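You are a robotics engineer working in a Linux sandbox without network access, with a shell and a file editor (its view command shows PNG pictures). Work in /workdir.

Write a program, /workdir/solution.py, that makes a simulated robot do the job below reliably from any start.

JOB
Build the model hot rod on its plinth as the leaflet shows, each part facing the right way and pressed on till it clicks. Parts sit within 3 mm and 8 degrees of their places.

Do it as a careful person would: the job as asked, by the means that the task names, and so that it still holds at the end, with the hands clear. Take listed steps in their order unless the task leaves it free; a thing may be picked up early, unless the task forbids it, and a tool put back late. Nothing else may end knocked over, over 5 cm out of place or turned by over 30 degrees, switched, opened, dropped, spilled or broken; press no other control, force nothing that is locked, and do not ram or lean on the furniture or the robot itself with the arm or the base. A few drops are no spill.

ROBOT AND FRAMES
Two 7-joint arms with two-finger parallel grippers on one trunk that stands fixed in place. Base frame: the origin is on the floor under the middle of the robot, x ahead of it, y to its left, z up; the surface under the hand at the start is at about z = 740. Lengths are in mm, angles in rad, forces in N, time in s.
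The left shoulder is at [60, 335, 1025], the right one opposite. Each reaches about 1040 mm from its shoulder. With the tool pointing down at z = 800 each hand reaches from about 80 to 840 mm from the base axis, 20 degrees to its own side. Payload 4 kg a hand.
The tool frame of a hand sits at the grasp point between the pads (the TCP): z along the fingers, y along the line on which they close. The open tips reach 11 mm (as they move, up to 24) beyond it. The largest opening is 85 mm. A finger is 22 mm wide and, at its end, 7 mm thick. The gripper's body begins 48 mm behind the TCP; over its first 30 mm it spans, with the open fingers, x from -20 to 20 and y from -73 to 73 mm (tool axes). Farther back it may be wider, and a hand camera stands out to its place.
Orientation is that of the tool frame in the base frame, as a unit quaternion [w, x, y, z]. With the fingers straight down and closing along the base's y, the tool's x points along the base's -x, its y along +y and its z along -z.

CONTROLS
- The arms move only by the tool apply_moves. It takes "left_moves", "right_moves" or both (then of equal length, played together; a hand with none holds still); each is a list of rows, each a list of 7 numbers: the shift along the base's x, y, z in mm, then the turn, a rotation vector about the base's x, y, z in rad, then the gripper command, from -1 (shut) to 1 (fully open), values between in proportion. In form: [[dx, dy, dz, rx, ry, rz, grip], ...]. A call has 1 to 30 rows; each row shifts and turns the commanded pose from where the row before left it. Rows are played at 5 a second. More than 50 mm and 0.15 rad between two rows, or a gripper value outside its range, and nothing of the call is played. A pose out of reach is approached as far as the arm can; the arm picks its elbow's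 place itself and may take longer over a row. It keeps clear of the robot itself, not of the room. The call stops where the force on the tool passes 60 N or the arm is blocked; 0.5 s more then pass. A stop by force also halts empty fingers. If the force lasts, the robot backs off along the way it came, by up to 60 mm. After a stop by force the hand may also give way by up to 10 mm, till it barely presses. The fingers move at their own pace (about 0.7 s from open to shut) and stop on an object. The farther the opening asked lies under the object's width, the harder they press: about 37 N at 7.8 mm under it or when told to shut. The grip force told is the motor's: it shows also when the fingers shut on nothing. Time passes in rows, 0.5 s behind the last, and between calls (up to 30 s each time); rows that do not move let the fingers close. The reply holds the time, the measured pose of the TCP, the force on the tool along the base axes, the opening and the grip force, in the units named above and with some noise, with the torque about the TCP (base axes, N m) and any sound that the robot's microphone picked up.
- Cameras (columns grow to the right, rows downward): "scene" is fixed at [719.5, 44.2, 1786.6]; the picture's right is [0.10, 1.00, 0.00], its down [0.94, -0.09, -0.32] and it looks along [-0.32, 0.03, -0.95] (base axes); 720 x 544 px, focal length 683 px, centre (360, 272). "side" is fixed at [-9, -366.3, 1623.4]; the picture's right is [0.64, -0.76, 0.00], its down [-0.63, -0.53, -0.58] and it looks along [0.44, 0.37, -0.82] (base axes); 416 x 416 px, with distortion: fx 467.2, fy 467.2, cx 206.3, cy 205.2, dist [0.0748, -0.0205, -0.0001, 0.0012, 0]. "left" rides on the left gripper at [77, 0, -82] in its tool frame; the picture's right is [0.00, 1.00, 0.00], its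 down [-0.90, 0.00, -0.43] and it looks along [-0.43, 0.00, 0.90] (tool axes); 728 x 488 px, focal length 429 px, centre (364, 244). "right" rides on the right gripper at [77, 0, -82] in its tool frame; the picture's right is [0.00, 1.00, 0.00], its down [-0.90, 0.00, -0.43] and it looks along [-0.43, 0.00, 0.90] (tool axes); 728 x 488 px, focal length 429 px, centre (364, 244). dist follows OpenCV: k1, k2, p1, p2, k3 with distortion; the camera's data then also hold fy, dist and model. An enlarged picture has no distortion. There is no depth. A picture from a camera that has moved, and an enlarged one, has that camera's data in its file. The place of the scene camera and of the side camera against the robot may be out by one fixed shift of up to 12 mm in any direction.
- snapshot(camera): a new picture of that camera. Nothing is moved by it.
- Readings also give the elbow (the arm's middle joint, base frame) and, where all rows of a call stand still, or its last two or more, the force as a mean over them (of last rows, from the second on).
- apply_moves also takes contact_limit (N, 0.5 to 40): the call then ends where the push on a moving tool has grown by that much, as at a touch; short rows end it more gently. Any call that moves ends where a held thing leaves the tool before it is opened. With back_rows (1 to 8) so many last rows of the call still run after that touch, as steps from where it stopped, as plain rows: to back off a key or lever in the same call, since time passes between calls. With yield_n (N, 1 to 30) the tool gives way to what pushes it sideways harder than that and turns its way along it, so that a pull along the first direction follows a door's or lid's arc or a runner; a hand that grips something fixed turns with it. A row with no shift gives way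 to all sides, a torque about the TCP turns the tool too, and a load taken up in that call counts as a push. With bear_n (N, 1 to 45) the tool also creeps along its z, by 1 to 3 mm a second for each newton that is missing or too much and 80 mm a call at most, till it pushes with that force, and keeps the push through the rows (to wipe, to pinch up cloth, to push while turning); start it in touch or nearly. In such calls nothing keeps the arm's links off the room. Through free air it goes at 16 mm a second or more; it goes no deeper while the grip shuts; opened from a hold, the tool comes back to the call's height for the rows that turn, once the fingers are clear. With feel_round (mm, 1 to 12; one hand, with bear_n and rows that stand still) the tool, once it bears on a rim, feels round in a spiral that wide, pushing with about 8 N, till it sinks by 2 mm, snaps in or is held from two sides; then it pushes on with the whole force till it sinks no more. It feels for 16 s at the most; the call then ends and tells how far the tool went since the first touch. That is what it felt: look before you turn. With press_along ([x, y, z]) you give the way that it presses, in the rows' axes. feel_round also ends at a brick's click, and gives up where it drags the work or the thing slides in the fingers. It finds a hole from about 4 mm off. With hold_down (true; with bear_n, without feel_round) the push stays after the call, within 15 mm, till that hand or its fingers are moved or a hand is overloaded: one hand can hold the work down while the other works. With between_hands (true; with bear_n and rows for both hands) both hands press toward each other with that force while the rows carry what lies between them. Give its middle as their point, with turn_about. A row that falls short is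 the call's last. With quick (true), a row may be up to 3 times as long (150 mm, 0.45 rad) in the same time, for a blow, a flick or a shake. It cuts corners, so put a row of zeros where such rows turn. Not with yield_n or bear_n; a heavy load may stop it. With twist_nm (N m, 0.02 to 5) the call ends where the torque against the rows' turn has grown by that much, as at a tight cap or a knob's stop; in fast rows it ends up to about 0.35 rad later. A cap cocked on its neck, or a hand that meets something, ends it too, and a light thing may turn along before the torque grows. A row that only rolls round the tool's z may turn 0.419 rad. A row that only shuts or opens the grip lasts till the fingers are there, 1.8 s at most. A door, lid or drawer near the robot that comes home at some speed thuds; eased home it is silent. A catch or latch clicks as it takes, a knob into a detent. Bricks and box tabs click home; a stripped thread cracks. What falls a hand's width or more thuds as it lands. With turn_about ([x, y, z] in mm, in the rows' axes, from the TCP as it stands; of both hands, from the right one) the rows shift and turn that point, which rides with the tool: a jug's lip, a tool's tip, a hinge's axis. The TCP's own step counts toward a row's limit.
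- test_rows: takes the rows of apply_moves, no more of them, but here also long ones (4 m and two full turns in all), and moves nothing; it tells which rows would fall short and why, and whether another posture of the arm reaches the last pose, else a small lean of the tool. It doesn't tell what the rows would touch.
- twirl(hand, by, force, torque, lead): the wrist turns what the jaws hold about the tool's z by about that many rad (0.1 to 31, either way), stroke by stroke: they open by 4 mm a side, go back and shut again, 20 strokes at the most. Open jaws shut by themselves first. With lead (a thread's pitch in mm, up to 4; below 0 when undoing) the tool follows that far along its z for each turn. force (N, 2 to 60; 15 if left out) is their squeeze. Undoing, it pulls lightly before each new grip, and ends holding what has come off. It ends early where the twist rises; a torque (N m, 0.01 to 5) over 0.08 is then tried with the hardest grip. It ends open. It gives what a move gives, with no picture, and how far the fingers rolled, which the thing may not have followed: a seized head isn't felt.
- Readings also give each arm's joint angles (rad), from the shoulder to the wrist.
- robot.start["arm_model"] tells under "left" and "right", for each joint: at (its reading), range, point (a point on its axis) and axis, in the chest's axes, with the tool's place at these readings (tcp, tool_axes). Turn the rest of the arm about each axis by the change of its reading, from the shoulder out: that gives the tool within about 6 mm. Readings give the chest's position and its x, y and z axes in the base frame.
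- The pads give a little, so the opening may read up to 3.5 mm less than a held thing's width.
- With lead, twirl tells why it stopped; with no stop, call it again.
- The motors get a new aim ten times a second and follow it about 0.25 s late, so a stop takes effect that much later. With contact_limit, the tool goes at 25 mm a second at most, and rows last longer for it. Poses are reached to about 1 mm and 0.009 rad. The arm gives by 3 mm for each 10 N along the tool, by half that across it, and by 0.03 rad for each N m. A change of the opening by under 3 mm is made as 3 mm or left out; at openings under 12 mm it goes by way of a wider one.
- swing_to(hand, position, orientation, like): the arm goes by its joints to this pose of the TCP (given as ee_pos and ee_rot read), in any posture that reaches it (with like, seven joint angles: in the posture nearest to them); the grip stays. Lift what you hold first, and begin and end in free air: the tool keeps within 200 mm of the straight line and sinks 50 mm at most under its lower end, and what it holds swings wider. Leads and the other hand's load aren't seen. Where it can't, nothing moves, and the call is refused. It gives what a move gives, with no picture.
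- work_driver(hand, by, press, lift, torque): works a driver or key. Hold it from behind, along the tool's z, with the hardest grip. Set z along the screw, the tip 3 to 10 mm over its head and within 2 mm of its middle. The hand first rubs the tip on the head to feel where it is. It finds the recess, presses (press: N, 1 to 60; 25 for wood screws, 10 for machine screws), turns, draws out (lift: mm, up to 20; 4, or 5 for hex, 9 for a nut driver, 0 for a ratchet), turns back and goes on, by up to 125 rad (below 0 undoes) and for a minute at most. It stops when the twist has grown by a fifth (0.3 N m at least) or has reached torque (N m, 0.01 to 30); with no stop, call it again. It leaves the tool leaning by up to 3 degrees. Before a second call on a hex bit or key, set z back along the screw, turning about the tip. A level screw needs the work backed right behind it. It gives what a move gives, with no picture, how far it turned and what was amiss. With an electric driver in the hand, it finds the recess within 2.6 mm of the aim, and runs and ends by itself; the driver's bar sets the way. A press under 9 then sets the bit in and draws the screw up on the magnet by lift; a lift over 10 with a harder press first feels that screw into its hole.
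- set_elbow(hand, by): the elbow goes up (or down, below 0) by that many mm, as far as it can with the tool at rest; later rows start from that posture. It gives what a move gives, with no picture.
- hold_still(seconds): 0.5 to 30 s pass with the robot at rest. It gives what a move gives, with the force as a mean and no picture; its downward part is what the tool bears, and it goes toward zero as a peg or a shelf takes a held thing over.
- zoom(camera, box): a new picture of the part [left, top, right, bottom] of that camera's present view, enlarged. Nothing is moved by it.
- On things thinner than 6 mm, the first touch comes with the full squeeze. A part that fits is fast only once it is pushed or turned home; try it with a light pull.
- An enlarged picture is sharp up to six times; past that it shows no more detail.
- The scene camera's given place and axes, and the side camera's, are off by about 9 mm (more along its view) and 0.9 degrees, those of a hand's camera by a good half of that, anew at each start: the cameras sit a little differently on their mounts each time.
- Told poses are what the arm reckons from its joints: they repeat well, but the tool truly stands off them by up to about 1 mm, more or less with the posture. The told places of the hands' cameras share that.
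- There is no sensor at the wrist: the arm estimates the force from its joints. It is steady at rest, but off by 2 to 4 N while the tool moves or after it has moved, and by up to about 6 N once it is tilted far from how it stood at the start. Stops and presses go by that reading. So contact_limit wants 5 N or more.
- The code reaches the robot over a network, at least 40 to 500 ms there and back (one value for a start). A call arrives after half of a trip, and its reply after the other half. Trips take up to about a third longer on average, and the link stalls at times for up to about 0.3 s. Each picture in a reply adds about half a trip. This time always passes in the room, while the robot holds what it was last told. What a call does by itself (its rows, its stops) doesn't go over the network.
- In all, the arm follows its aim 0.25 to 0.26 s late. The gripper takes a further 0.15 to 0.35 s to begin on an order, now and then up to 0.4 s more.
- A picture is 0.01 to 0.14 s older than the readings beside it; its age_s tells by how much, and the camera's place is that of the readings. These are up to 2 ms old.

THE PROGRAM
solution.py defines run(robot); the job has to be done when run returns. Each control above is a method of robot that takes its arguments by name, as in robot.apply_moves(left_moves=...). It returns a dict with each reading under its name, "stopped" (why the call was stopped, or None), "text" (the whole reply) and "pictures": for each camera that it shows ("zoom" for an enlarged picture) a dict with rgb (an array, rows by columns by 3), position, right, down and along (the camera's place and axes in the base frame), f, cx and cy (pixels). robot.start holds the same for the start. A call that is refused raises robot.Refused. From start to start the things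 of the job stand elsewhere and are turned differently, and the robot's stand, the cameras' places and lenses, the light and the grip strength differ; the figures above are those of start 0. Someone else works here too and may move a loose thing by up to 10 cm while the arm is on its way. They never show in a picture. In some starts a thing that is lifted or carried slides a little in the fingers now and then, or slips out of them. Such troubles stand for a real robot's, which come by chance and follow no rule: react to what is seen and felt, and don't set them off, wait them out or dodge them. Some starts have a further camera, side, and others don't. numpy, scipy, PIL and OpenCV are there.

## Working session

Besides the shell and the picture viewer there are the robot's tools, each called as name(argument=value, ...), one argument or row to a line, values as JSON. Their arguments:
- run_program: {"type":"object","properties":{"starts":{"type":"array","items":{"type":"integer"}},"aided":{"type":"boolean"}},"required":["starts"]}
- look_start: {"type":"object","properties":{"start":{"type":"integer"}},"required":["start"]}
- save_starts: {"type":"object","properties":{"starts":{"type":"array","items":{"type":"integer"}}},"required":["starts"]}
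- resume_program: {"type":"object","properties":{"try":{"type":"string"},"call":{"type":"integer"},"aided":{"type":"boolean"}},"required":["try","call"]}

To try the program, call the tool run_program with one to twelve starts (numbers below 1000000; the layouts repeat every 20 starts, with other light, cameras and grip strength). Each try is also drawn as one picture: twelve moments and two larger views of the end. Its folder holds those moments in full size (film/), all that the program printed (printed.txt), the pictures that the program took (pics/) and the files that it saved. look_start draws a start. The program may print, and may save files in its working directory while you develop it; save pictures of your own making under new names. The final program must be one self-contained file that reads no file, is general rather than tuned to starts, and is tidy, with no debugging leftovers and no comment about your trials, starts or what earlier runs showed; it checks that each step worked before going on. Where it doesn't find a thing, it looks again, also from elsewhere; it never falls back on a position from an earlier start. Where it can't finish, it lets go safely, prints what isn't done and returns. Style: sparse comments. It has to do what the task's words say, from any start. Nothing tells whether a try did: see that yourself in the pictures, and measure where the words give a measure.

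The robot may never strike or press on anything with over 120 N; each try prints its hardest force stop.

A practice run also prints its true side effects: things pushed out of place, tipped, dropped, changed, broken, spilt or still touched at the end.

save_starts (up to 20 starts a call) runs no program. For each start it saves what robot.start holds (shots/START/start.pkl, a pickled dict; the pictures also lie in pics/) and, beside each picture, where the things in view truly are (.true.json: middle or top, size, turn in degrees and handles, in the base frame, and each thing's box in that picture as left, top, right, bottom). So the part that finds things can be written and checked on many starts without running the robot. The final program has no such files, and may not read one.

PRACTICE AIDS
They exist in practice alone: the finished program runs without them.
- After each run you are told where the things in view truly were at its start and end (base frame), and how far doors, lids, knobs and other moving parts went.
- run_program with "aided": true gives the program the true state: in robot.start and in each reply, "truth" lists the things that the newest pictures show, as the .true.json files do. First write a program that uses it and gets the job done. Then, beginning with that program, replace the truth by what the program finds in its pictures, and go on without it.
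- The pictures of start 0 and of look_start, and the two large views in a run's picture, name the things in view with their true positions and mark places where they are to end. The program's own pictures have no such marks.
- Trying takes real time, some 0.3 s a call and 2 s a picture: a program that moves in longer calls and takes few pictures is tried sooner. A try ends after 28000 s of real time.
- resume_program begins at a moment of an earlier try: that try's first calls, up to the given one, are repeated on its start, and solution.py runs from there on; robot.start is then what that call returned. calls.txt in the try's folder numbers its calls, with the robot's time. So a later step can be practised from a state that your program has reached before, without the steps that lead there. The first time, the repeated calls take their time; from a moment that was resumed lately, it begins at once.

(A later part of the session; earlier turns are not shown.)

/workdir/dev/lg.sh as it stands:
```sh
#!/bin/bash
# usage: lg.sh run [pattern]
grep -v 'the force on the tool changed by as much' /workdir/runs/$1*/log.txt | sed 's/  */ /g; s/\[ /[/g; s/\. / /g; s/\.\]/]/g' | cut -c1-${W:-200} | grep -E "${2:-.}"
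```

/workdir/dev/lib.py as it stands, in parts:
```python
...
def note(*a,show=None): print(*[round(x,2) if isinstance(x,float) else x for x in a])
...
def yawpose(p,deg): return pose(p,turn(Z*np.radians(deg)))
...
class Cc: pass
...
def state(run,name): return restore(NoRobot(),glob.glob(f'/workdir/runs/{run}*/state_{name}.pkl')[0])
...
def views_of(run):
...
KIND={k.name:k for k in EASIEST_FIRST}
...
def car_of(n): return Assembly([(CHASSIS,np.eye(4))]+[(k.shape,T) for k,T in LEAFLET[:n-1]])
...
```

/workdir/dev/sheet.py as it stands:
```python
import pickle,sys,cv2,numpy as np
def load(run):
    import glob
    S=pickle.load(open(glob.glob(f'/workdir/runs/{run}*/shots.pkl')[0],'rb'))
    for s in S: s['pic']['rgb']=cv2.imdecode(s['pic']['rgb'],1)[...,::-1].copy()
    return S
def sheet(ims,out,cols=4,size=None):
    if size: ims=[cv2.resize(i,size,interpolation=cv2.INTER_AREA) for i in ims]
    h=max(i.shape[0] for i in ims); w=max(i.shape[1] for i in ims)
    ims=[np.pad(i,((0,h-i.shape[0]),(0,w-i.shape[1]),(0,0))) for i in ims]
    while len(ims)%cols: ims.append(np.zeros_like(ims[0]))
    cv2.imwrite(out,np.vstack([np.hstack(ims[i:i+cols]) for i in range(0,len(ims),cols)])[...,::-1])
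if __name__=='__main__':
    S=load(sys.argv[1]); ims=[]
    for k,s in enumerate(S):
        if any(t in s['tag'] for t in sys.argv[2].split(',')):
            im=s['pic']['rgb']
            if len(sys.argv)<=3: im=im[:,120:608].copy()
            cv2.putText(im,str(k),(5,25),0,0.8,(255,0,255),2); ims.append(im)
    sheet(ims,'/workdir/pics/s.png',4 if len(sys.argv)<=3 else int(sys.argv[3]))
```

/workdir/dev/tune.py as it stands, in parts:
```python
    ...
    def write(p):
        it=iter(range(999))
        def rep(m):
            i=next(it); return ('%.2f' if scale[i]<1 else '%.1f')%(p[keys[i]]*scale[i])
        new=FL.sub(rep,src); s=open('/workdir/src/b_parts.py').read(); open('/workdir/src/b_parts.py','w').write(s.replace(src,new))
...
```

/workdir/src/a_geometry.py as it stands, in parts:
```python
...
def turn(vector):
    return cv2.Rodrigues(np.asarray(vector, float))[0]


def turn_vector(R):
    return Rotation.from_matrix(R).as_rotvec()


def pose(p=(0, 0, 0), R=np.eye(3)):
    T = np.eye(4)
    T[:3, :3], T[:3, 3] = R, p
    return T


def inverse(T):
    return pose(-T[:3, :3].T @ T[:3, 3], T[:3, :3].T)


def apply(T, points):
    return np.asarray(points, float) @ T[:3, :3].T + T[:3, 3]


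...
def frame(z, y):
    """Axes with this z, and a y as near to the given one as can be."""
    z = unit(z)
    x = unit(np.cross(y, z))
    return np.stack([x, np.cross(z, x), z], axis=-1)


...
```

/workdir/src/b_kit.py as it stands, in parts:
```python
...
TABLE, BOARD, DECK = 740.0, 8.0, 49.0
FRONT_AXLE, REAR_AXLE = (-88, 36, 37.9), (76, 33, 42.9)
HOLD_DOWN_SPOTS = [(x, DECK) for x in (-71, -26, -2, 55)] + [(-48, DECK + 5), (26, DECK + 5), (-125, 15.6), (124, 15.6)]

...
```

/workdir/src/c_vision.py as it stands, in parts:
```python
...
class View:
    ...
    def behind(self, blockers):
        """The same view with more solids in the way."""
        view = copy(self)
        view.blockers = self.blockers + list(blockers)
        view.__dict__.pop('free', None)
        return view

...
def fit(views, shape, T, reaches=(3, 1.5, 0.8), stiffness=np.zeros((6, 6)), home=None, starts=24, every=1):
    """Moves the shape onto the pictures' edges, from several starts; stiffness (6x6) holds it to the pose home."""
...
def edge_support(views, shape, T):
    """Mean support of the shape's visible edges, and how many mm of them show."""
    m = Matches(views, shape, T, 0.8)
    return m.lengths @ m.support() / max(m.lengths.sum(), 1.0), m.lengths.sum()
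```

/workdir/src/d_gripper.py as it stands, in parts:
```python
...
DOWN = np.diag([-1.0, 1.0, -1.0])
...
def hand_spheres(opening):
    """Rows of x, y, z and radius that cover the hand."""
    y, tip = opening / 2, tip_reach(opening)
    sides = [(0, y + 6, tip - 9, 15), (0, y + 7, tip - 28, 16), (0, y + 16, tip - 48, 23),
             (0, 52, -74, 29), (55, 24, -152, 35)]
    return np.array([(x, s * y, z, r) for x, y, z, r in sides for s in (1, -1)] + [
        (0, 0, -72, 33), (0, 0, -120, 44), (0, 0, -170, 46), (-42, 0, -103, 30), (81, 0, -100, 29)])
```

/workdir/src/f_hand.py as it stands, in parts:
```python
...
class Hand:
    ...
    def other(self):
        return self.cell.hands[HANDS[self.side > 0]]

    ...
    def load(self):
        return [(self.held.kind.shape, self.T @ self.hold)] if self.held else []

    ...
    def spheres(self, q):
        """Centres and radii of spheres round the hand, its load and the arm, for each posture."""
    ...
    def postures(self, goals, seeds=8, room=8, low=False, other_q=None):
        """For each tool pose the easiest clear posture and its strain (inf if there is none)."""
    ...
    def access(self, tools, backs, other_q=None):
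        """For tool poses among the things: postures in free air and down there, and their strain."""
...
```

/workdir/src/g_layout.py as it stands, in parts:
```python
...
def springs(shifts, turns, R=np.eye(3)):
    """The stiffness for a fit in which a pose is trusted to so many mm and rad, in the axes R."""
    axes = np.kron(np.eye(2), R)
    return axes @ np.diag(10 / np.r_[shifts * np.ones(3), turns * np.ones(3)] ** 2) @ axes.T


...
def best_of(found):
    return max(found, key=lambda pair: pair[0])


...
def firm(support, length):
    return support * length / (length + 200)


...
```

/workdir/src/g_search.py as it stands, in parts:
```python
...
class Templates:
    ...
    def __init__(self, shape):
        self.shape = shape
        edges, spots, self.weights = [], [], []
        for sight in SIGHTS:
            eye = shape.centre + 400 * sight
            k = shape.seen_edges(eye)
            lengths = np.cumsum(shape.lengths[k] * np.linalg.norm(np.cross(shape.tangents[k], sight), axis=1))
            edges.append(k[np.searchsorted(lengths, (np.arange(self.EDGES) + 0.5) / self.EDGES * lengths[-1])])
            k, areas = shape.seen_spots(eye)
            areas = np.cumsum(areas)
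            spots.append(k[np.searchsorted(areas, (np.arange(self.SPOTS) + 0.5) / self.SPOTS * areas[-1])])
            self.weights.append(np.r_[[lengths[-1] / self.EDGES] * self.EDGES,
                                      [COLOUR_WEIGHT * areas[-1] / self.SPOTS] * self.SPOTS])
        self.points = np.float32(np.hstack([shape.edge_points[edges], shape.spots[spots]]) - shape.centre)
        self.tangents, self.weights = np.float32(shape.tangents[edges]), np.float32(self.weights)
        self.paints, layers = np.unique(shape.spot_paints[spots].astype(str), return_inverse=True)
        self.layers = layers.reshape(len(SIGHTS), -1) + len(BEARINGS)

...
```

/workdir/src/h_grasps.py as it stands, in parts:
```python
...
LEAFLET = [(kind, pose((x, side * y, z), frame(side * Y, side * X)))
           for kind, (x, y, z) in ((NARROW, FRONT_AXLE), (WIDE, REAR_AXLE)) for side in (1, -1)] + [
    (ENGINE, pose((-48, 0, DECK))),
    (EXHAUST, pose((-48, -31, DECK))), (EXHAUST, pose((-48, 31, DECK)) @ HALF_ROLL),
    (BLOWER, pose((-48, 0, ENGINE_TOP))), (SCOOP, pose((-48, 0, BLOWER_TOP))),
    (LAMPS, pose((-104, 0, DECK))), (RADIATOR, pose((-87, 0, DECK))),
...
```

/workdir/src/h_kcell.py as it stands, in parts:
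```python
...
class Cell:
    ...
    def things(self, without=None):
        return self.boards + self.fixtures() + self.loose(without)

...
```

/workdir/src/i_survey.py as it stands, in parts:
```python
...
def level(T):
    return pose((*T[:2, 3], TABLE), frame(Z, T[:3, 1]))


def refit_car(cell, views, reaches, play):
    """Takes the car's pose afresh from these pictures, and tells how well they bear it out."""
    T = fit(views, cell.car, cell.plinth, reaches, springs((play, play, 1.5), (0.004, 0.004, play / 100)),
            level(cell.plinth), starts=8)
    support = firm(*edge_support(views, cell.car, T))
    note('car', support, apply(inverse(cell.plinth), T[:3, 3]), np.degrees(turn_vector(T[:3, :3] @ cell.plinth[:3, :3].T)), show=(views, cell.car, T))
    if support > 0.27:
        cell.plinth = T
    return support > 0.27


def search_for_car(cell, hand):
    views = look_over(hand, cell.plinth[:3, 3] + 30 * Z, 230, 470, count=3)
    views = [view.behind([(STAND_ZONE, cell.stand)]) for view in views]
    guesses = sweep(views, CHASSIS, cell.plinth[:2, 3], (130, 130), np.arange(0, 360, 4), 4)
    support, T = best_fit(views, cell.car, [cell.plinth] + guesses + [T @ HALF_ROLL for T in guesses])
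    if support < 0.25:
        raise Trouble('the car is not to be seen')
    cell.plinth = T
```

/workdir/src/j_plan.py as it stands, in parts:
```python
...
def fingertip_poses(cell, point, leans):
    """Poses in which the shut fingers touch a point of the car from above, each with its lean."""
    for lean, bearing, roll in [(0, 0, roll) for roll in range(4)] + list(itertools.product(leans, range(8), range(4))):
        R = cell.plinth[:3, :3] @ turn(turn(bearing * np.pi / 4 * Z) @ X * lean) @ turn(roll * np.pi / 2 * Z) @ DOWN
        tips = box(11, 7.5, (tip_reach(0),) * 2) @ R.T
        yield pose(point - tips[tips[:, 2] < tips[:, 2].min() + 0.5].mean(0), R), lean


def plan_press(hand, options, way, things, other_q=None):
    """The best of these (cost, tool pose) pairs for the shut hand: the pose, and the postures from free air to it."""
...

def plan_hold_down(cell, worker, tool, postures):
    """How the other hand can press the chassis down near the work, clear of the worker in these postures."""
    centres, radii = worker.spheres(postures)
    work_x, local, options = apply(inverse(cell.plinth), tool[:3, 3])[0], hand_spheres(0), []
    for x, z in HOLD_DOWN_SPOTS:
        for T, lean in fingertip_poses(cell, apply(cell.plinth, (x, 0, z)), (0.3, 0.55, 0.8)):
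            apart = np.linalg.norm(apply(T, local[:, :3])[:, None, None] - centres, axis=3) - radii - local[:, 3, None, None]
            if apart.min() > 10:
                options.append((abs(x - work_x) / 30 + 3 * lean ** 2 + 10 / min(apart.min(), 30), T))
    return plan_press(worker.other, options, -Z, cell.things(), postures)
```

```bash
cd /workdir; cat dev/lib.py | head -60; ls shots | tr '\n' ' '; ls shots/0 shots/0/pics; python3 -c "
import json;d=json.load(open('/workdir/shots/0/pics/000_scene.true.json'));print(str(d)[:700])"; cat src/d_gripper.py; nproc
```

```text
import sys,glob,pickle,os,time,json
sys.path.insert(0,'/workdir/dev')
from sheet import load,sheet
for _f in sorted(glob.glob('/workdir/src/*.py')): exec(compile(open(_f).read(),_f,'exec'))
def note(*a,show=None): print(*[round(x,2) if isinstance(x,float) else x for x in a])
np.set_printoptions(precision=2,suppress=True,linewidth=200)
def overlay(view,items,crop=None,size=None,label='',flip=False):
    im=(255*(view.rgb/255.)**0.8).astype('u1')
    pts=[]
    for shape,T in items:
        k=visible_edges(view,shape,T); P=apply(T,shape.edge_points[k]); t=shape.tangents[k]@T[:3,:3].T*shape.lengths[k,None]*0.3
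        pts.append((view.project(P-t)[0],view.project(P+t)[0]))
    s=1; o=np.zeros(2)
    if crop is not None:
        uv=view.project(np.vstack([apply(T,sh.corners) for sh,T in items]))[0]; c=(uv.min(0)+uv.max(0))/2; r=(uv.max(0)-uv.min(0)).max()/2*crop
        s=size/2/r; o=c-r
        im=cv2.warpAffine(im,np.array([[s,0,-o[0]*s],[0,s,-o[1]*s]]),(size,size),flags=cv2.INTER_LINEAR)
    for A,B in pts:
        for a,b in zip((A-o)*s*16,(B-o)*s*16): cv2.line(im,tuple(a.astype(int).tolist()),tuple(b.astype(int).tolist()),(0,255,60),1,cv2.LINE_AA,4)
    if flip: im=im[::-1,::-1].copy()
    cv2.putText(im,label,(4,16),0,0.5,(255,0,255),1,cv2.LINE_AA)
    return im
def yawpose(p,deg): return pose(p,turn(Z*np.radians(deg)))
class H_:
    def __init__(s,name): s.name=name; s.correction=np.eye(4); s.wood=np.array([127.,100,76])
def loadv(run,tags=None):
    S=load(run); hands={h:H_(h) for h in HANDS}; out=[]
    for k,s in enumerate(S):
        if tags and not any(s['tag'].startswith(t) for t in tags): continue
        im=s['pic']['rgb']
        if im.shape[1]>800: s['pic']['rgb']=stitched([[im[:488,:728],im[:488,728:]],[im[488:,:728],im[488:,728:]]])
        v=View(s['pic'],s['corr']); v.hand=hands[s['hand']]; v.tool=s['tool']; v.tag=s['tag']; v.number=k; v.rec=s
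        v.blockers=[(fingers(round(s['opening'])),s['tool'])]; out.append(v)
    return out,hands
def pp(T): return str(T[:3,3].round(1))+str(np.degrees(turn_vector(T[:3,:3])).round(2))
def ortho(v,T,O,U,V,ur,vr,k=8,grid=5,label=''):
    u=np.arange(ur[0],ur[1],1/k); w=np.arange(vr[1],vr[0],-1/k)
    P=np.array(O,float)+u[None,:,None]*np.array(U,float)+w[:,None,None]*np.array(V,float)
    im=sample(v.rgb,v.project(apply(T,P))[0]); im=(255*(im/255.)**0.8).astype('u1'); g=im.copy()
    for a in np.arange(np.ceil(ur[0]/grid)*grid,ur[1],grid):
        x=int(round((a-ur[0])*k)); cv2.line(g,(x,0),(x,9999),(0,255,255),1)
    for a in np.arange(np.ceil(vr[0]/grid)*grid,vr[1],grid):
        y=int(round((vr[1]-a)*k)); cv2.line(g,(0,y),(9999,y),(0,255,255),1)
    im=cv2.addWeighted(im,0.7,g,0.3,0)
    for a in np.arange(np.ceil(ur[0]/grid/2)*grid*2,ur[1],grid*2): cv2.putText(im,f'{a:.0f}',(int((a-ur[0])*k)-8,12),0,0.4,(255,255,0),1)
    for a in np.arange(np.ceil(vr[0]/grid/2)*grid*2,vr[1],grid*2): cv2.putText(im,f'{a:.0f}',(0,int((vr[1]-a)*k)+4),0,0.4,(255,255,0),1)
    cv2.putText(im,label,(30,im.shape[0]-6),0,0.5,(255,0,255),1)
    return im
class Cc: pass
def scene(st):
    """calibrated mat views of a start, by side, and the layout"""
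    f=f'/workdir/dev/scene{st}.pkl'
    run={6:'010',0:'010'}.get(st,RUNS.get(st,'011'))+f'_start{st}'
    V,H=loadv(run)
    if not os.path.exists(f):
        views=V[:6]; c=Cc()
        g=sweep(views, CHASSIS, (480, 40), (240, 330), np.arange(0, 360, 4), 4); T=best_of((rough_support(views,CHASSIS,T),T) for T in g)[1]
        g=sweep(views, STAND, T[:2, 3] + (190, 0), (130, 200), np.arange(-24, 25, 3), 4); S=best_of((rough_support(views,STAND,T),T) for T in g)[1]
        c.plinth=calibrate([v for v in V[6:] if v.tag!='mat' and v.size[0]>800],T)[0]
        for v in V: v.T=v.told@v.hand.correction
0 1 10 11 12 13 14 15 16 17 18 19 2 3 4 5 6 7 8 9 shots/0:
pics
start.pkl

shots/0/pics:
000_left.json
000_left.png
000_left.true.json
000_right.json
000_right.png
000_right.true.json
000_scene.json
000_scene.png
000_scene.true.json
000_side.json
000_side.png
000_side.true.json
{'time_s': 0.0, 'things': [{'name': 'chassis plinth', 'centre': [520.0, 70.0, 767.0], 'size': [270.0, 124.0, 54.0], 'yaw': -90.0, 'tilt': 0, 'foot_top_z': [740.0, 794.0], 'box': [269, 329, 455, 428]}, {'name': 'narrow wheel', 'centre': [339.0, 421.0, 768.0], 'size': [39.0, 39.0, 12.0], 'yaw': -87.0, 'tilt': 90, 'foot_top_z': [748.0, 787.0], 'box': [554, 234, 581, 249]}, {'name': 'narrow wheel', 'centre': [344.0, 331.0, 768.0], 'size': [39.0, 39.0, 12.0], 'yaw': -87.0, 'tilt': 90, 'foot_top_z': [748.0, 787.0], 'box': [500, 242, 526, 257]}, {'name': 'wide wheel', 'centre': [361.0, -154.0, 773.0], 'size': [49.0, 49.0, 22.0], 'yaw': -96.0, 'tilt': 90, 'foot_top_z': [748.0, 797.0], 'box': [189, 2


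# ---------------------------------------------------------------- the gripper

DOWN = np.diag([-1.0, 1.0, -1.0])
CAMERA = pose((76.6, 0, -82.0), frame((-np.sin(0.4451), 0, np.cos(0.4451)), (-1, 0, 0)))


def tip_reach(opening):
    """How far beyond the TCP the finger tips stand at this opening."""
    return np.sqrt(57.5 ** 2 - (opening / 2 - 5.7) ** 2) - 33.0


def link(a, b, half_width, radius):
    return np.vstack([rod((-half_width, *p), (half_width, *p), radius, 8) for p in (a, b)])


@lru_cache(None)
def gripper(opening):
    """The hand as a solid in its tool frame; the two pads come first."""
    y, tip = opening / 2, tip_reach(opening)
    swing = 0.8 * (1 - opening / 85)
    knuckle, joint = (y + 7.5, tip - 44.5), (y + 25.5, tip - 51)
    crank = (30.6 + 31.7 * np.cos(swing - 0.117), -83.5 + 31.7 * np.sin(swing - 0.117))
    finger = [box(11, (y, y + 7.5), (tip - 37.5, tip)),
              box(7.5, (y + 7, y + 13), (tip - 38, tip - 5)),
              link(knuckle, joint, 13.5, 6.5),
              link(knuckle, (13.2, -77.5), 17, 6.5),
              link(joint, crank, 16, 6.5),
              link(crank, (30.6, -83.5), 7, 8)]
    body = [np.vstack([box(15, 22, (-49, -48)), box(20, 43, (-102, -78))]),
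            lathe((0, 0, 0), Z, [(-100, 39), (-180, 39), (-215, 47), (-300, 47)], 12),
            box((-57, -30), 19, (-123, -83)),
            np.vstack([box((64, 99), 18, (-118, -83)), box((35, 36), 6, (-130, -116))]),
            box((30, 77), 47, (-172, -133))]
    return Solid([piece * [1, side, 1] for piece in finger for side in (1, -1)] + body)


@lru_cache(None)
def fingers(opening):
    """What the hand's own camera can see of it."""
    return Solid(gripper(opening).pieces[:13])


def hand_spheres(opening):
    """Rows of x, y, z and radius that cover the hand."""
    y, tip = opening / 2, tip_reach(opening)
    sides = [(0, y + 6, tip - 9, 15), (0, y + 7, tip - 28, 16), (0, y + 16, tip - 48, 23),
             (0, 52, -74, 29), (55, 24, -152, 35)]
    return np.array([(x, s * y, z, r) for x, y, z, r in sides for s in (1, -1)] + [
        (0, 0, -72, 33), (0, 0, -120, 44), (0, 0, -170, 46), (-42, 0, -103, 30), (81, 0, -100, 29)])
2
```

```bash
cd /workdir; python3 - <<'EOF'
import re
p='src/b_kit.py'; s=open(p).read()
s=s.replace("HOLD_DOWN_SPOTS = [(x, DECK) for x in (-71, -26, -2, 55)] + [(-48, DECK + 5), (26, DECK + 5), (-125, 15.6), (124, 15.6)]",
"HOLD_DOWN_SPOTS = [(x, 15, DECK) for x in range(-98, 99, 14)] + [(x, y, 15.6) for x in (-125, 124) for y in (0, 30)]")
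open(p,'w').write(s)
p='src/j_plan.py'; s=open(p).read()
a=s.index('def plan_hold_down')
s=s[:a]+'''def plan_hold_down(cell, worker, tool, postures):
    """How the other hand can press the chassis down beside the axle, clear of the worker in these postures."""
    centres, radii = worker.spheres(postures)
    work, local, options = apply(inverse(cell.plinth), tool[:3, 3]), hand_spheres(0), []
    for x, y, z in HOLD_DOWN_SPOTS:
        for T, lean in fingertip_poses(cell, apply(cell.plinth, (x, -np.sign(work[1]) * y, z)), (0.3, 0.55, 0.8)):
            apart = np.linalg.norm(apply(T, local[:, :3])[:, None, None] - centres, axis=3) - radii - local[:, 3, None, None]
            if apart.min() > 10:
                options.append((((x - work[0]) / 30) ** 2 + 3 * lean ** 2 + 10 / min(apart.min(), 30), T))
    return plan_press(worker.other, options, -Z, cell.things(), postures)
'''
open(p,'w').write(s)
EOF
sed -n '/^def state/,$p' dev/lib.py
cat > dev/hd.py <<'EOF'
import sys; sys.path.insert(0,'/workdir/dev')
from lib import *
import lib
lib.note=lambda *a,**k:None
c=state('023_start4','m0'); S0=inverse(pose(c.plinth[:3,3]))@c.stand
for st in map(int,sys.argv[1:]):
    th=json.load(open(f'/workdir/shots/{st}/pics/000_scene.true.json'))['things']; t=th[0]
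    c.plinth=yawpose((*t['centre'][:2],740),t['yaw']); c.stand=pose(c.plinth[:3,3])@S0; c.parts=[]; c.boards=[]
    out=f"{st} {t['centre'][:2]} {t['yaw']}: "
    for kind,place in LEAFLET[:4]:
        M=c.plinth@place; way=-M[:3,2]
        for h in c.hands.values():
            for hh in c.hands.values():
                q,cost=hh.postures([pose([300,450*hh.side,1030],turn(a*Z)@DOWN) for a in np.arange(8)*np.pi/4],room=-500); c.reading[hh.name+'_joint angles']=q[cost.argmin()].tolist()
            c.reading[h.name+'_grip_width']=2*kind.shape.high[0]; c.reading[h.other.name+'_grip_width']=0
            for out_ in (1,-1):
                R=frame(-Z,np.cross(way,Z)); R=R if R[:,0]@way*out_<0 else R@turn(np.pi*Z)
                tool=pose(apply(M,kind.shape.centre)+8*Z,R)
                high,low,strain=h.access(tool[None],-25*way)
                if not np.isfinite(strain[0]): out+='  -- '; continue
                try:
                    T,_=plan_hold_down(c,h,tool,np.linspace(high[0],low[0],3)); out+='%4.0f '%abs(apply(inverse(c.plinth),apply(T,24*Z))[0]-place[0,3])
                except NoWay: out+='  xx '
            out+='/'
        out+='| '
    print(out,flush=True)
EOF
(time python3 dev/hd.py 2 4 1 3 0 5 6 7 8 9) > /tmp/a.txt 2>&1 & python3 dev/hd.py 10 11 12 13 14 15 16 17 18 19; wait; cat /tmp/a.txt
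```

```text
def state(run,name): return restore(NoRobot(),glob.glob(f'/workdir/runs/{run}*/state_{name}.pkl')[0])
def _all(f):
    out=[]
    with open(f,'rb') as h:
        while True:
            try: out.append(pickle.load(h))
            except EOFError: return out
def views_of(run):
    d=glob.glob(f'/workdir/runs/{run}*')[0]; R=_all(d+'/views.pkl') if os.path.exists(d+'/views.pkl') else []; cache={}
    def get(k):
        if k not in cache:
            s=R[k]; v=View(dict(s['pic'],rgb=cv2.imdecode(s['pic']['rgb'],1)[...,::-1]),s['corr']); v.hand=H_(s['hand']); v.hand.correction=s['corr']
            if s['wood'] is not None: v.hand.wood=s['wood']
            v.tool=s['tool']; v.rec=s; v.number=k
            v.blockers=[(fingers(round(s['opening'])),s['tool']),(gripper(round(s['other'][1])),s['other'][0])]; cache[k]=v
        return cache[k]
    return get,R,(_all(d+'/fits.pkl') if os.path.exists(d+'/fits.pkl') else [])
KIND={k.name:k for k in EASIEST_FIRST}
@lru_cache(None)
def car_of(n): return Assembly([(CHASSIS,np.eye(4))]+[(k.shape,T) for k,T in LEAFLET[:n-1]])
def grid_of(ims,cols,out):
    h,w=ims[0].shape[:2]; ims=ims+[np.zeros_like(ims[0])]*(-len(ims)%cols)
    cv2.imwrite(out,np.vstack([np.hstack(ims[i:i+cols]) for i in range(0,len(ims),cols)])[...,::-1])
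10 [449.0, 15.0] 15.0:   37   52 /  66   66 /|   60  102 /  38   52 /|   48   40 /  68   40 /|   40   40 /  48   40 /| 
11 [470.0, 70.0] -90.0:   37   52 /  74   52 /|   38   52 /  74   66 /|   40   40 /  48   40 /|   40   40 /  40   40 /| 
12 [495.0, 28.0] -30.0:   38   52 /  37  144 /|   66   66 /  37   52 /|   48   40 /  40   40 /|   40   40 /  40   40 /| 
13 [435.0, 79.0] 169.0:   38   52 /  38   52 /|   37   52 /  38   52 /|   40   40 /  48   40 /|   48   40 /  48   81 /| 
14 [425.0, 12.0] -64.0:   37   52 /  37  102 /|   38   52 /  37  102 /|   40   40 /  48   40 /|   40   40 /  40   40 /| 
15 [420.0, 108.0] 20.0:   37   52 /  38   52 /|   60  102 /  38   52 /|   48   40 /  68   68 /|   70   68 /  48   68 /| 
16 [491.0, 149.0] -159.0:   38   52 /  37   66 /|   38   52 /  --   -- /|   40   40 /  40   40 /|   48   40 /  40   40 /| 
17 [524.0, 24.0] -17.0:   37   52 /  37  116 /|   79   79 /  37   52 /|   48   40 /  40   54 /|   68   68 /  40   40 /| 
18 [501.0, 79.0] 19.0:   37   52 /  66   66 /|   37  102 /  38   52 /|   40   40 /  68   68 /|   40   40 /  48   40 /| 
19 [442.0, 1.0] -22.0:   38   52 /  60  102 /|   64   66 /  37   52 /|   48   40 /  40   40 /|   68   40 /  48   40 /| 
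2 [482.0, 151.0] -5.0:   37   52 /  37  119 /|  119  119 /  37   52 /|   48   40 /  --   -- /|   70   68 /  48   40 /| 
4 [403.0, 23.0] 92.0:   60   66 /  38   52 /|   38   52 /  37   66 /|   40   40 /  40   40 /|   48   40 /  40   40 /| 
1 [399.0, 83.0] -157.0:   38   52 /  37   66 /|   38   52 /  52   66 /|   40   40 /  40   40 /|   48   40 /  40   40 /| 
3 [599.0, -43.0] -88.0:   37   52 /  37  166 /|   68   66 / 172  124 /|   --   -- /  40   40 /|   40   40 /  70   68 /| 
0 [520.0, 70.0] -90.0:   38   52 /  60  102 /|   38   52 /  66   66 /|   40   40 /  48   40 /|   40   40 /  40   40 /| 
5 [495.0, 122.0] -2.0:   37   52 /  37  119 /|  119  119 /  37   52 /|   48   40 /  --   -- /|   40   40 /  48   40 /| 
6 [364.0, 14.0] -42.0:   38   52 /  37   52 /|   38   52 /  37   52 /|   40   40 /  40   40 /|   68   40 /  48   40 /| 
7 [569.0, -77.0] -180.0:   --   -- /  37   52 /|   37   52 /  66   66 /|   40   40 /  48   40 /|   48   40 /  40   40 /| 
8 [420.0, 129.0] -148.0:   38   66 /  37   66 /|   38   52 /  66   80 /|   40   40 /  40   40 /|   48   40 /  40   40 /| 
9 [427.0, 29.0] 173.0:   38   52 /  37   52 /|   37   52 /  38   52 /|   40   40 /  48   40 /|   40   40 /  40   40 /| 

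real	1m23.024s
user	1m21.339s
sys	0m1.540s
```

```bash
cd /workdir; for s in 3 4; do W=100 dev/lg.sh 024_start$s | grep -E ' hold | car |RES w' | tail -34 | cut -d' ' -f5- | sed 's/RES wiggle.*short/   short/' | paste - - - ; done; cat src/g_search.py | sed -n '/^def judge/,$p'
```

```text
car 0.58 [-0.09 -0.22 -0.14] [0.01 -0.01 -0.02]	   short 0.5	hold (0.79 0.78) 0.79 [0.16 -0.25 0.04] [0.08 0.31 0.07]
car 0.58 [0.46 -0.18 0.07] [-0.01 0.01 -0.04]	   short 3.42 	hold (0.81 0.79) 0.81 [0.04 0.06 -0.02] [-0.1 -0.02 0.03]
car 0.58 [0.06 -0.09 0.01] [-0.01 -0.01 -0.1 ]	   short 3.41 F [3	hold (0.80 0.79) 0.80 [0.22 0.01 0.04] [0.01 0.27 0 ]
car 0.58 [-0.22 0.05 0.12] [0.02 0 -0.01]	   short 2.99 F 	hold (0.64 0.75) 0.75 [0.48 0.72 -0.46] [-0.17 -0.42 -0.23]
car 0.58 [0.47 0.32 -0.24] [-0.02 0 0.19]	   short 0	hold (0.80 0.78) 0.80 [0.02 0.19 0.03] [-0.05 -0.16 -0 ]
car 0.59 [0.1 -1.18 0.15] [0.01 0.01 -0.47]	   short 3.38 F [-	hold (0.71 0.78) 0.78 [-0.86 -0.13 -1.19] [0.09 -0.28 -0.01]
car 0.52 [2.01 -0.13 0.3 ] [-0.06 -0.19 0.09]	   short 3.89 F 	hold (0.59 0.78) 0.78 [-1.16 0.49 -0.33] [-0.15 2.8 -0.17]
car 0.59 [0.02 0.32 -0.19] [0.05 0.18 0.44]	   short 4.	hold (0.79 0.78) 0.79 [-0.39 0.09 -0.24] [-0.04 -0.4 -0.03]
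car 0.59 [-0.2 -0.1 -0.24] [0.01 0.02 0.05]	   short 	hold (0.81 0.78) 0.81 [0.19 -0.12 0.11] [0.14 0.26 0.06]
car 0.59 [-0.8 -0.75 -0.08] [-0.01 0 -0.42]	   short 0	hold (0.82 0.79) 0.82 [0 0.04 -0.02] [-0.01 0.2 0.04]
car 0.59 [-0.46 0.72 0.25] [0 -0.01 0.29]	   short -1.5	hold (0.78 0.78) 0.78 [-0.58 -0.22 -0.54] [0.2 -0.35 0.04]
car 0.47 [0.46 -2.51 -0.93] [0.05 -0.14 -0.26]		
car 0.57 [-0.25 0.02 0.17] [0 -0.01 0.02]	   short 0.77 F [	hold (0.71 0.70) 0.71 [0.12 0.1 0.08] [0.02 -0.06 0.14]
car 0.58 [0.12 0.25 0.03] [-0 0.01 -0.12]	   short -0.23	hold (0.72 0.69) 0.72 [0.08 0.01 0.06] [0.02 -0.07 -0.03]
car 0.57 [1.28 0.47 0.02] [-0.01 -0.01 -0.15]	   short 4.07 F [6.	hold (0.64 0.66) 0.66 [-0.06 0.22 0.19] [-0.05 -0.07 0.39]
car 0.56 [-0.52 0.35 -0.15] [0.01 0.02 -0.21]	   short -1.35 	hold (0.72 0.75) 0.75 [-0.12 -0.15 -0.16] [0.35 -0.19 -0.39]
car 0.45 [-0.44 0.93 1.35] [-0.07 -0 0.41]	   short 0.0	hold (0.77 0.77) 0.77 [-0.11 0.06 -0.07] [0.19 0.02 0.05]
car 0.23 [0.59 -1.18 -2.18] [0.04 0.02 -0.23]	   short -0.27 F [	hold (0.79 0.77) 0.79 [0.09 0.08 0.06] [0.19 -0.1 0.08]
car 0.28 [0.56 -2.46 -1.21] [0 0.06 0.91]	   short -0.61	hold (0.80 0.77) 0.80 [-0.02 -0.04 -0.01] [0 -0.07 -0.03]
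car 0.37 [0.01 -1.41 0.86] [0.05 -0.04 0.55]	   short 3.92 F [	hold (0.70 0.73) 0.73 [-0.03 -0.29 -0.09] [-0.39 0.13 -0.26]
car 0.56 [0.09 0.61 -0.83] [0.01 -0.04 0.21]	   short 4.7	hold (0.72 0.70) 0.72 [0 0.05 0.01] [-0.12 -0.11 0.13]
car 0.57 [-0.41 0.03 -0.08] [0 0.03 -0.02]	   short 3.92 F	hold (0.62 0.69) 0.69 [0.18 0.17 0.52] [-0.21 -0.1 0.26]
car 0.58 [-0.05 0.33 -0.2 ] [0.01 -0.03 -0.15]	   short 3	hold (0.70 0.70) 0.70 [-0.18 -0.19 -0.16] [-0.18 0.01 -0.26]
car 0.58 [-0.32 -0.2 0.29] [-0.01 0.02 0.08]		
def judge(views, shape, T):
    """How much of the pictures a pose accounts for, and how well it does so (about 0.3 to 1 if right)."""
    (edges, length), (paints, area) = edge_support(views, shape, T), paint_support(views, shape, T)
    score = (edges - 0.2) * length + COLOUR_WEIGHT * paints * area
    return score / len(views), score / (0.5 * length + 0.7 * COLOUR_WEIGHT * area + 40)


def likely_spots(views, kind, middle, half, count):
    """Places in a patch of the table that have the part's paints."""
    grid, shape = table_grid(middle, half, 3.0), kind.shape
    paints, shares = np.unique(shape.spot_paints.astype(str), return_counts=True)
    total = seen = 0
    for view in views:
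        uv = view.project(np.dstack([grid, np.full(grid.shape[:2], TABLE + 18)]))[0]
        colours, free = view.colours(uv), sample(view.free, uv) / 255
        total = total + free * np.max([np.minimum(3 * share / shares.sum(), 1) * paint_evidence(colours, paint).clip(0)
                                       for paint, share in zip(paints, shares)], 0)
        seen = seen + free
    response = cv2.GaussianBlur(total / (seen + 1), (0, 0), min(shape.radius / 8, 4))
    spots = []
    while len(spots) < count and response.max() > 0.02:
        spots.append(grid[np.unravel_index(response.argmax(), response.shape)])
        response[np.linalg.norm(grid - spots[-1], axis=2) < 0.8 * shape.radius] = 0
    return spots


def sightings(views, kind, spots, floors=(TABLE, TABLE + BOARD), guesses=(), count=5):
    """Fitted poses of a part at these spots, the best first, as (score, quality, pose)."""
    rough = []
    for xy in spots:
        seeing = [view for view in views if view.shows(np.r_[xy, TABLE + 20][None], 15)[0]] or views
        rough += kind.templates.search(seeing, xy, kind.turns, floors, count)
    rough.sort(key=lambda pair: -pair[0])
    fitted = [fit(views, kind.shape, T) for T in [*guesses, *(T for _, T in rough[:count])]]
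    found, tried = [(*judge(views, kind.shape, T), T) for T in fitted], []
    for T in [*guesses, *fitted]:
        lying = laid_down(kind, T, floors)
        if gap(lying, T)[1] < 0.5 and not any(kind.same(lying, other, 1.0, 0.04) for other in tried):
            tried.append(lying)
            T = fit(views, kind.shape, lying, stiffness=LYING)
            score, quality = judge(views, kind.shape, T)
            found.append((1.12 * score, quality, T))
    return sorted(found, key=lambda found: -found[0])


def search_patch(views, kinds, middle, half, floors=(TABLE, TABLE + BOARD)):
    """Finds one part for each entry of kinds, as far as they show; gives (kind, pose) pairs."""
    found, missing = [], sorted(kinds, key=EASIEST_FIRST.index)
    for count, least in ((3, 0.4), (5, 0.3), (8, 0.22)):
        for kind in list(missing):
            spots = likely_spots(views, kind, middle, half, count)
            for _, quality, T in sightings(views, kind, spots, floors)[:1]:
                if quality > least:
                    found.append((kind, T))
                    missing.remove(kind)
                    views = [view.behind([(kind.shape, T)]) for view in views]
    return found
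```

```bash
cd /workdir; python3 - <<'EOF'
p='src/i_survey.py'; s=open(p).read()
a=s.index('def refit_car'); b=s.index('def search_for_car')
s=s[:a]+'''def refit_car(cell, views):
    """Takes the car's pose afresh from these pictures; tells whether they bear it out."""
    found = []
    for reaches in ((2, 1, 0.6), (5, 2.5, 1.2, 0.6), (14, 7, 3, 1.2, 0.6)):
        stiffness = springs((reaches[0], reaches[0], 0.8), (0.004, 0.004, reaches[0] / 100))
        T = fit(views, cell.car, cell.plinth, reaches, stiffness, level(cell.plinth), starts=16)
        found.append((firm(*edge_support(views, cell.car, T)), T))
        if found[-1][0] > 0.5:
            break
    support, T = best_of(found)
    note('car', support, [f[0] for f in found], apply(inverse(cell.plinth), T[:3, 3]), np.degrees(turn_vector(T[:3, :3] @ cell.plinth[:3, :3].T)), show=(views, cell.car, T))
    if support > 0.27:
        cell.plinth = T
    return support > 0.27


'''+s[b:]
open(p,'w').write(s)
EOF
cat > dev/carfit.py <<'EOF'
import sys; sys.path.insert(0,'/workdir/dev')
from lib import *
for run in sys.argv[1:]:
    get,R,F=views_of(run)
    for tag,ks,name,T,line in F:
        if tag=='car' and float(line.split()[1])<0.44:
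            V=[get(k) for k in ks]; r=V[-1].rec; c=Cc(); c.plinth=r['plinth']; c.car=car_of(r['built'])
            V=[v.behind([(KIND[r['held'][0]].shape,v.tool@r['held'][1])]) for v in V]
            t=time.time(); print(run,ks,line[:60],end=' => '); refit_car(c,V); print('      %.1fs z %.1f'%(time.time()-t,c.plinth[2,3]))
EOF
python3 dev/carfit.py 024_start4 023_start2 023_start4 | sed 's/np.float64//g;s/np.float32//g' | paste - - | sed 's/  */ /g; s/\([0-9]\.[0-9][0-9]\)[0-9]*/\1/g'
```

```text
024_start4 [62, 63] car 0.23 [ 0.59 -1.18 -2.18] [ 0.04 0.02 -0.23] => car 0.32 [(0.24), (0.27), (0.32)] [-2.4 -6.41 -1.25] [-0.03 0.05 -0.34]	 0.4s z 740.6
024_start4 [64, 65] car 0.28 [ 0.56 -2.46 -1.21] [0. 0.06 0.91] => car 0.31 [(0.28), (0.30), (0.31)] [ 6.26 -4.18 -1.47] [ 0.02 0.06 -0.11]	 0.4s z 740.4
024_start4 [66, 67] car 0.37 [ 0.01 -1.41 0.86] [ 0.05 -0.04 0.55] => car 0.35 [(0.34), (0.35), (0.35)] [-0.46 -1.74 0.19] [ 0.05 -0.06 0.52]	 0.4s z 740.9
023_start2 [35, 36] car 0.22 [-2.16 1.59 -0.17] [-0. -0.01 1.5 ] => car 0.5 [(0.23), (0.23), (0.49)] [1.83 8.42 0.19] [ 0. 0. -3.26]	 0.4s z 739.9
023_start2 [37, 38] car 0.21 [-0.02 -0.27 0.24] [-0. 0.01 0.02] => car 0.3 [(0.22), (0.29), (0.28)] [ 1.37 -0.22 0.28] [ 0. 0.02 -3.1 ]	 0.3s z 740.0
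023_start2 [42, 43] car 0.25 [ 3.2 4.7 -0.5] [-0.01 0. 0.12] => car 0.53 [(0.19), (0.28), (0.53)] [1.62 8.56 0.62] [-0.07 0.06 -3.35]	 0.4s z 740.3
023_start2 [51, 52] car 0.32 [0.1 3.6 0.9] [-0.01 0.01 0.63] => car 0.49 [(0.27), (0.31), (0.49)] [1.14 5.74 0.28] [-0.01 0.02 -2.23]	 0.3s z 740.1
023_start4 [199, 200] car 0.27 [ 0.23 1.41 -1.39] [ 0.04 0.02 -0.2 ] => car 0.48 [(0.25), (0.33), (0.48)] [11.22 0.78 0.13] [-0.04 0.02 -0.23]	 0.9s z 740.0
023_start4 [206, 207] car 0.20 [-0.01 2.5 -0.54] [ 0.05 0.04 -0.37] => car 0.45 [(0.19), (0.22), (0.45)] [15.45 1.21 0.44] [-0.05 0.08 -1.37]	 0.8s z 740.3
023_start4 [217, 218] car 0.27 [ 0.52 1.7 -1.81] [0. 0.1 0.06] => car 0.47 [(0.25), (0.28), (0.47)] [15.17 1.23 0.06] [-0.01 0.03 0.16]	 0.9s z 740.0
023_start4 [222, 223] car 0.21 [ 4.5 1.1 -0.9] [0.05 0.03 0.84] => car 0.45 [(0.21), (0.24), (0.44)] [16.18 0.26 0.38] [-0.05 0.08 -0.1 ]	 0.9s z 740.3
```

```bash
cd /workdir; cat dev/sf.py; W=120 dev/lg.sh 024_start4 | sed -n '/ v5[6-9] \| v6[0-9] /p' | grep -v 'errs\|hold\|fed'
```

```text
# show fits: sf.py run regex [size] [cols] [from] [to]
import sys,re; sys.path.insert(0,'/workdir/dev')
from lib import *
get,R,F=views_of(sys.argv[1]); size=int(sys.argv[3]) if len(sys.argv)>3 else 320; cols=int(sys.argv[4]) if len(sys.argv)>4 else 4
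a=int(sys.argv[5]) if len(sys.argv)>5 else 0; b=int(sys.argv[6]) if len(sys.argv)>6 else 9999
ims=[]
for tag,ks,name,T,line in F:
    if re.search(sys.argv[2],line+' '+name):
        for k in ks:
            if a<=k<=b:
                v=get(k); sh=KIND[name].shape if name!='car' else car_of(v.rec['built'])
                if name=='car': ims.append(cv2.resize(overlay(v,[(sh,T)],label=f'{k} car'),(size*3//2,size))[:,size//4:size//4+size])
                else: ims.append(overlay(v,[(sh,T)],float(os.environ.get('CROP',1.4)),size,f'{k} {tag} {name}'))
print(len(ims)); grid_of(ims[:40],cols,'/workdir/pics/sf.png')
347 t511 r312 v56 car 0.58 [0.12 0.25 0.03] [-0 0.01 -0.12]
355 t526 r319 v56 RES wiggle (1.60 0) [2.06 -0.03] mid [-0.14 0 2.67] [-2.96 -2.33 1.69] short -0.23 F [-0.9 -1.3 4.7]
359 t529 r321 v58 car 0.57 [1.28 0.47 0.02] [-0.01 -0.01 -0.15]
371 t548 r331 v58 RES wiggle (-1.60 0) [-2.51 -0.24] mid [0.2 0.2 4 ] [4.5 2.6 4.8] short 4.07 F [6.5 4.8 15.1]
375 t551 r333 v60 car 0.56 [-0.52 0.35 -0.15] [0.01 0.02 -0.21]
386 t569 r342 v60 ! apply_moves None snap
386 t570 r342 v60 RES wiggle (0 1.60) [-0.51 1.45] mid [0.2 -1.6 3.7] [1.38 -0.75 2.9 ] short -1.35 F [2.1 -2.5 4 ]
390 t572 r345 v62 car 0.45 [-0.44 0.93 1.35] [-0.07 -0 0.41]
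398 t587 r350 v62 RES wiggle (0 -1.60) [-0.18 -1.42] mid [0.82 -0.03 2.74] [1.4 0.06 0.5 ] short 0.05 F [-0.93 -1.08 1.4
402 t590 r353 v64 car 0.23 [0.59 -1.18 -2.18] [0.04 0.02 -0.23]
410 t605 r358 v64 RES wiggle (2.40 0) [3 0.19] mid [0.2 0.11 1.93] [1.24 1.37 -0.2 ] short -0.27 F [-0.76 1.41 2.7 ]
414 t608 r361 v66 car 0.28 [0.56 -2.46 -1.21] [0 0.06 0.91]
422 t624 r367 v66 RES wiggle (-2.40 0) [-2.13 0.11] mid [1.3 -0.1 3.3] [0.14 -2.2 -1.11] short -0.61 F [-2.4 -3 1 ]
426 t626 r369 v68 car 0.37 [0.01 -1.41 0.86] [0.05 -0.04 0.55]
433 t633 r374 v68 ! apply_moves None pop
438 t646 r376 v68 RES wiggle (1.60 1.60) [2.52 0.67] mid [1 -0.3 4.6] [-0.5 -2.7 5.3] short 3.92 F [1.1 0.6 14.5]
```

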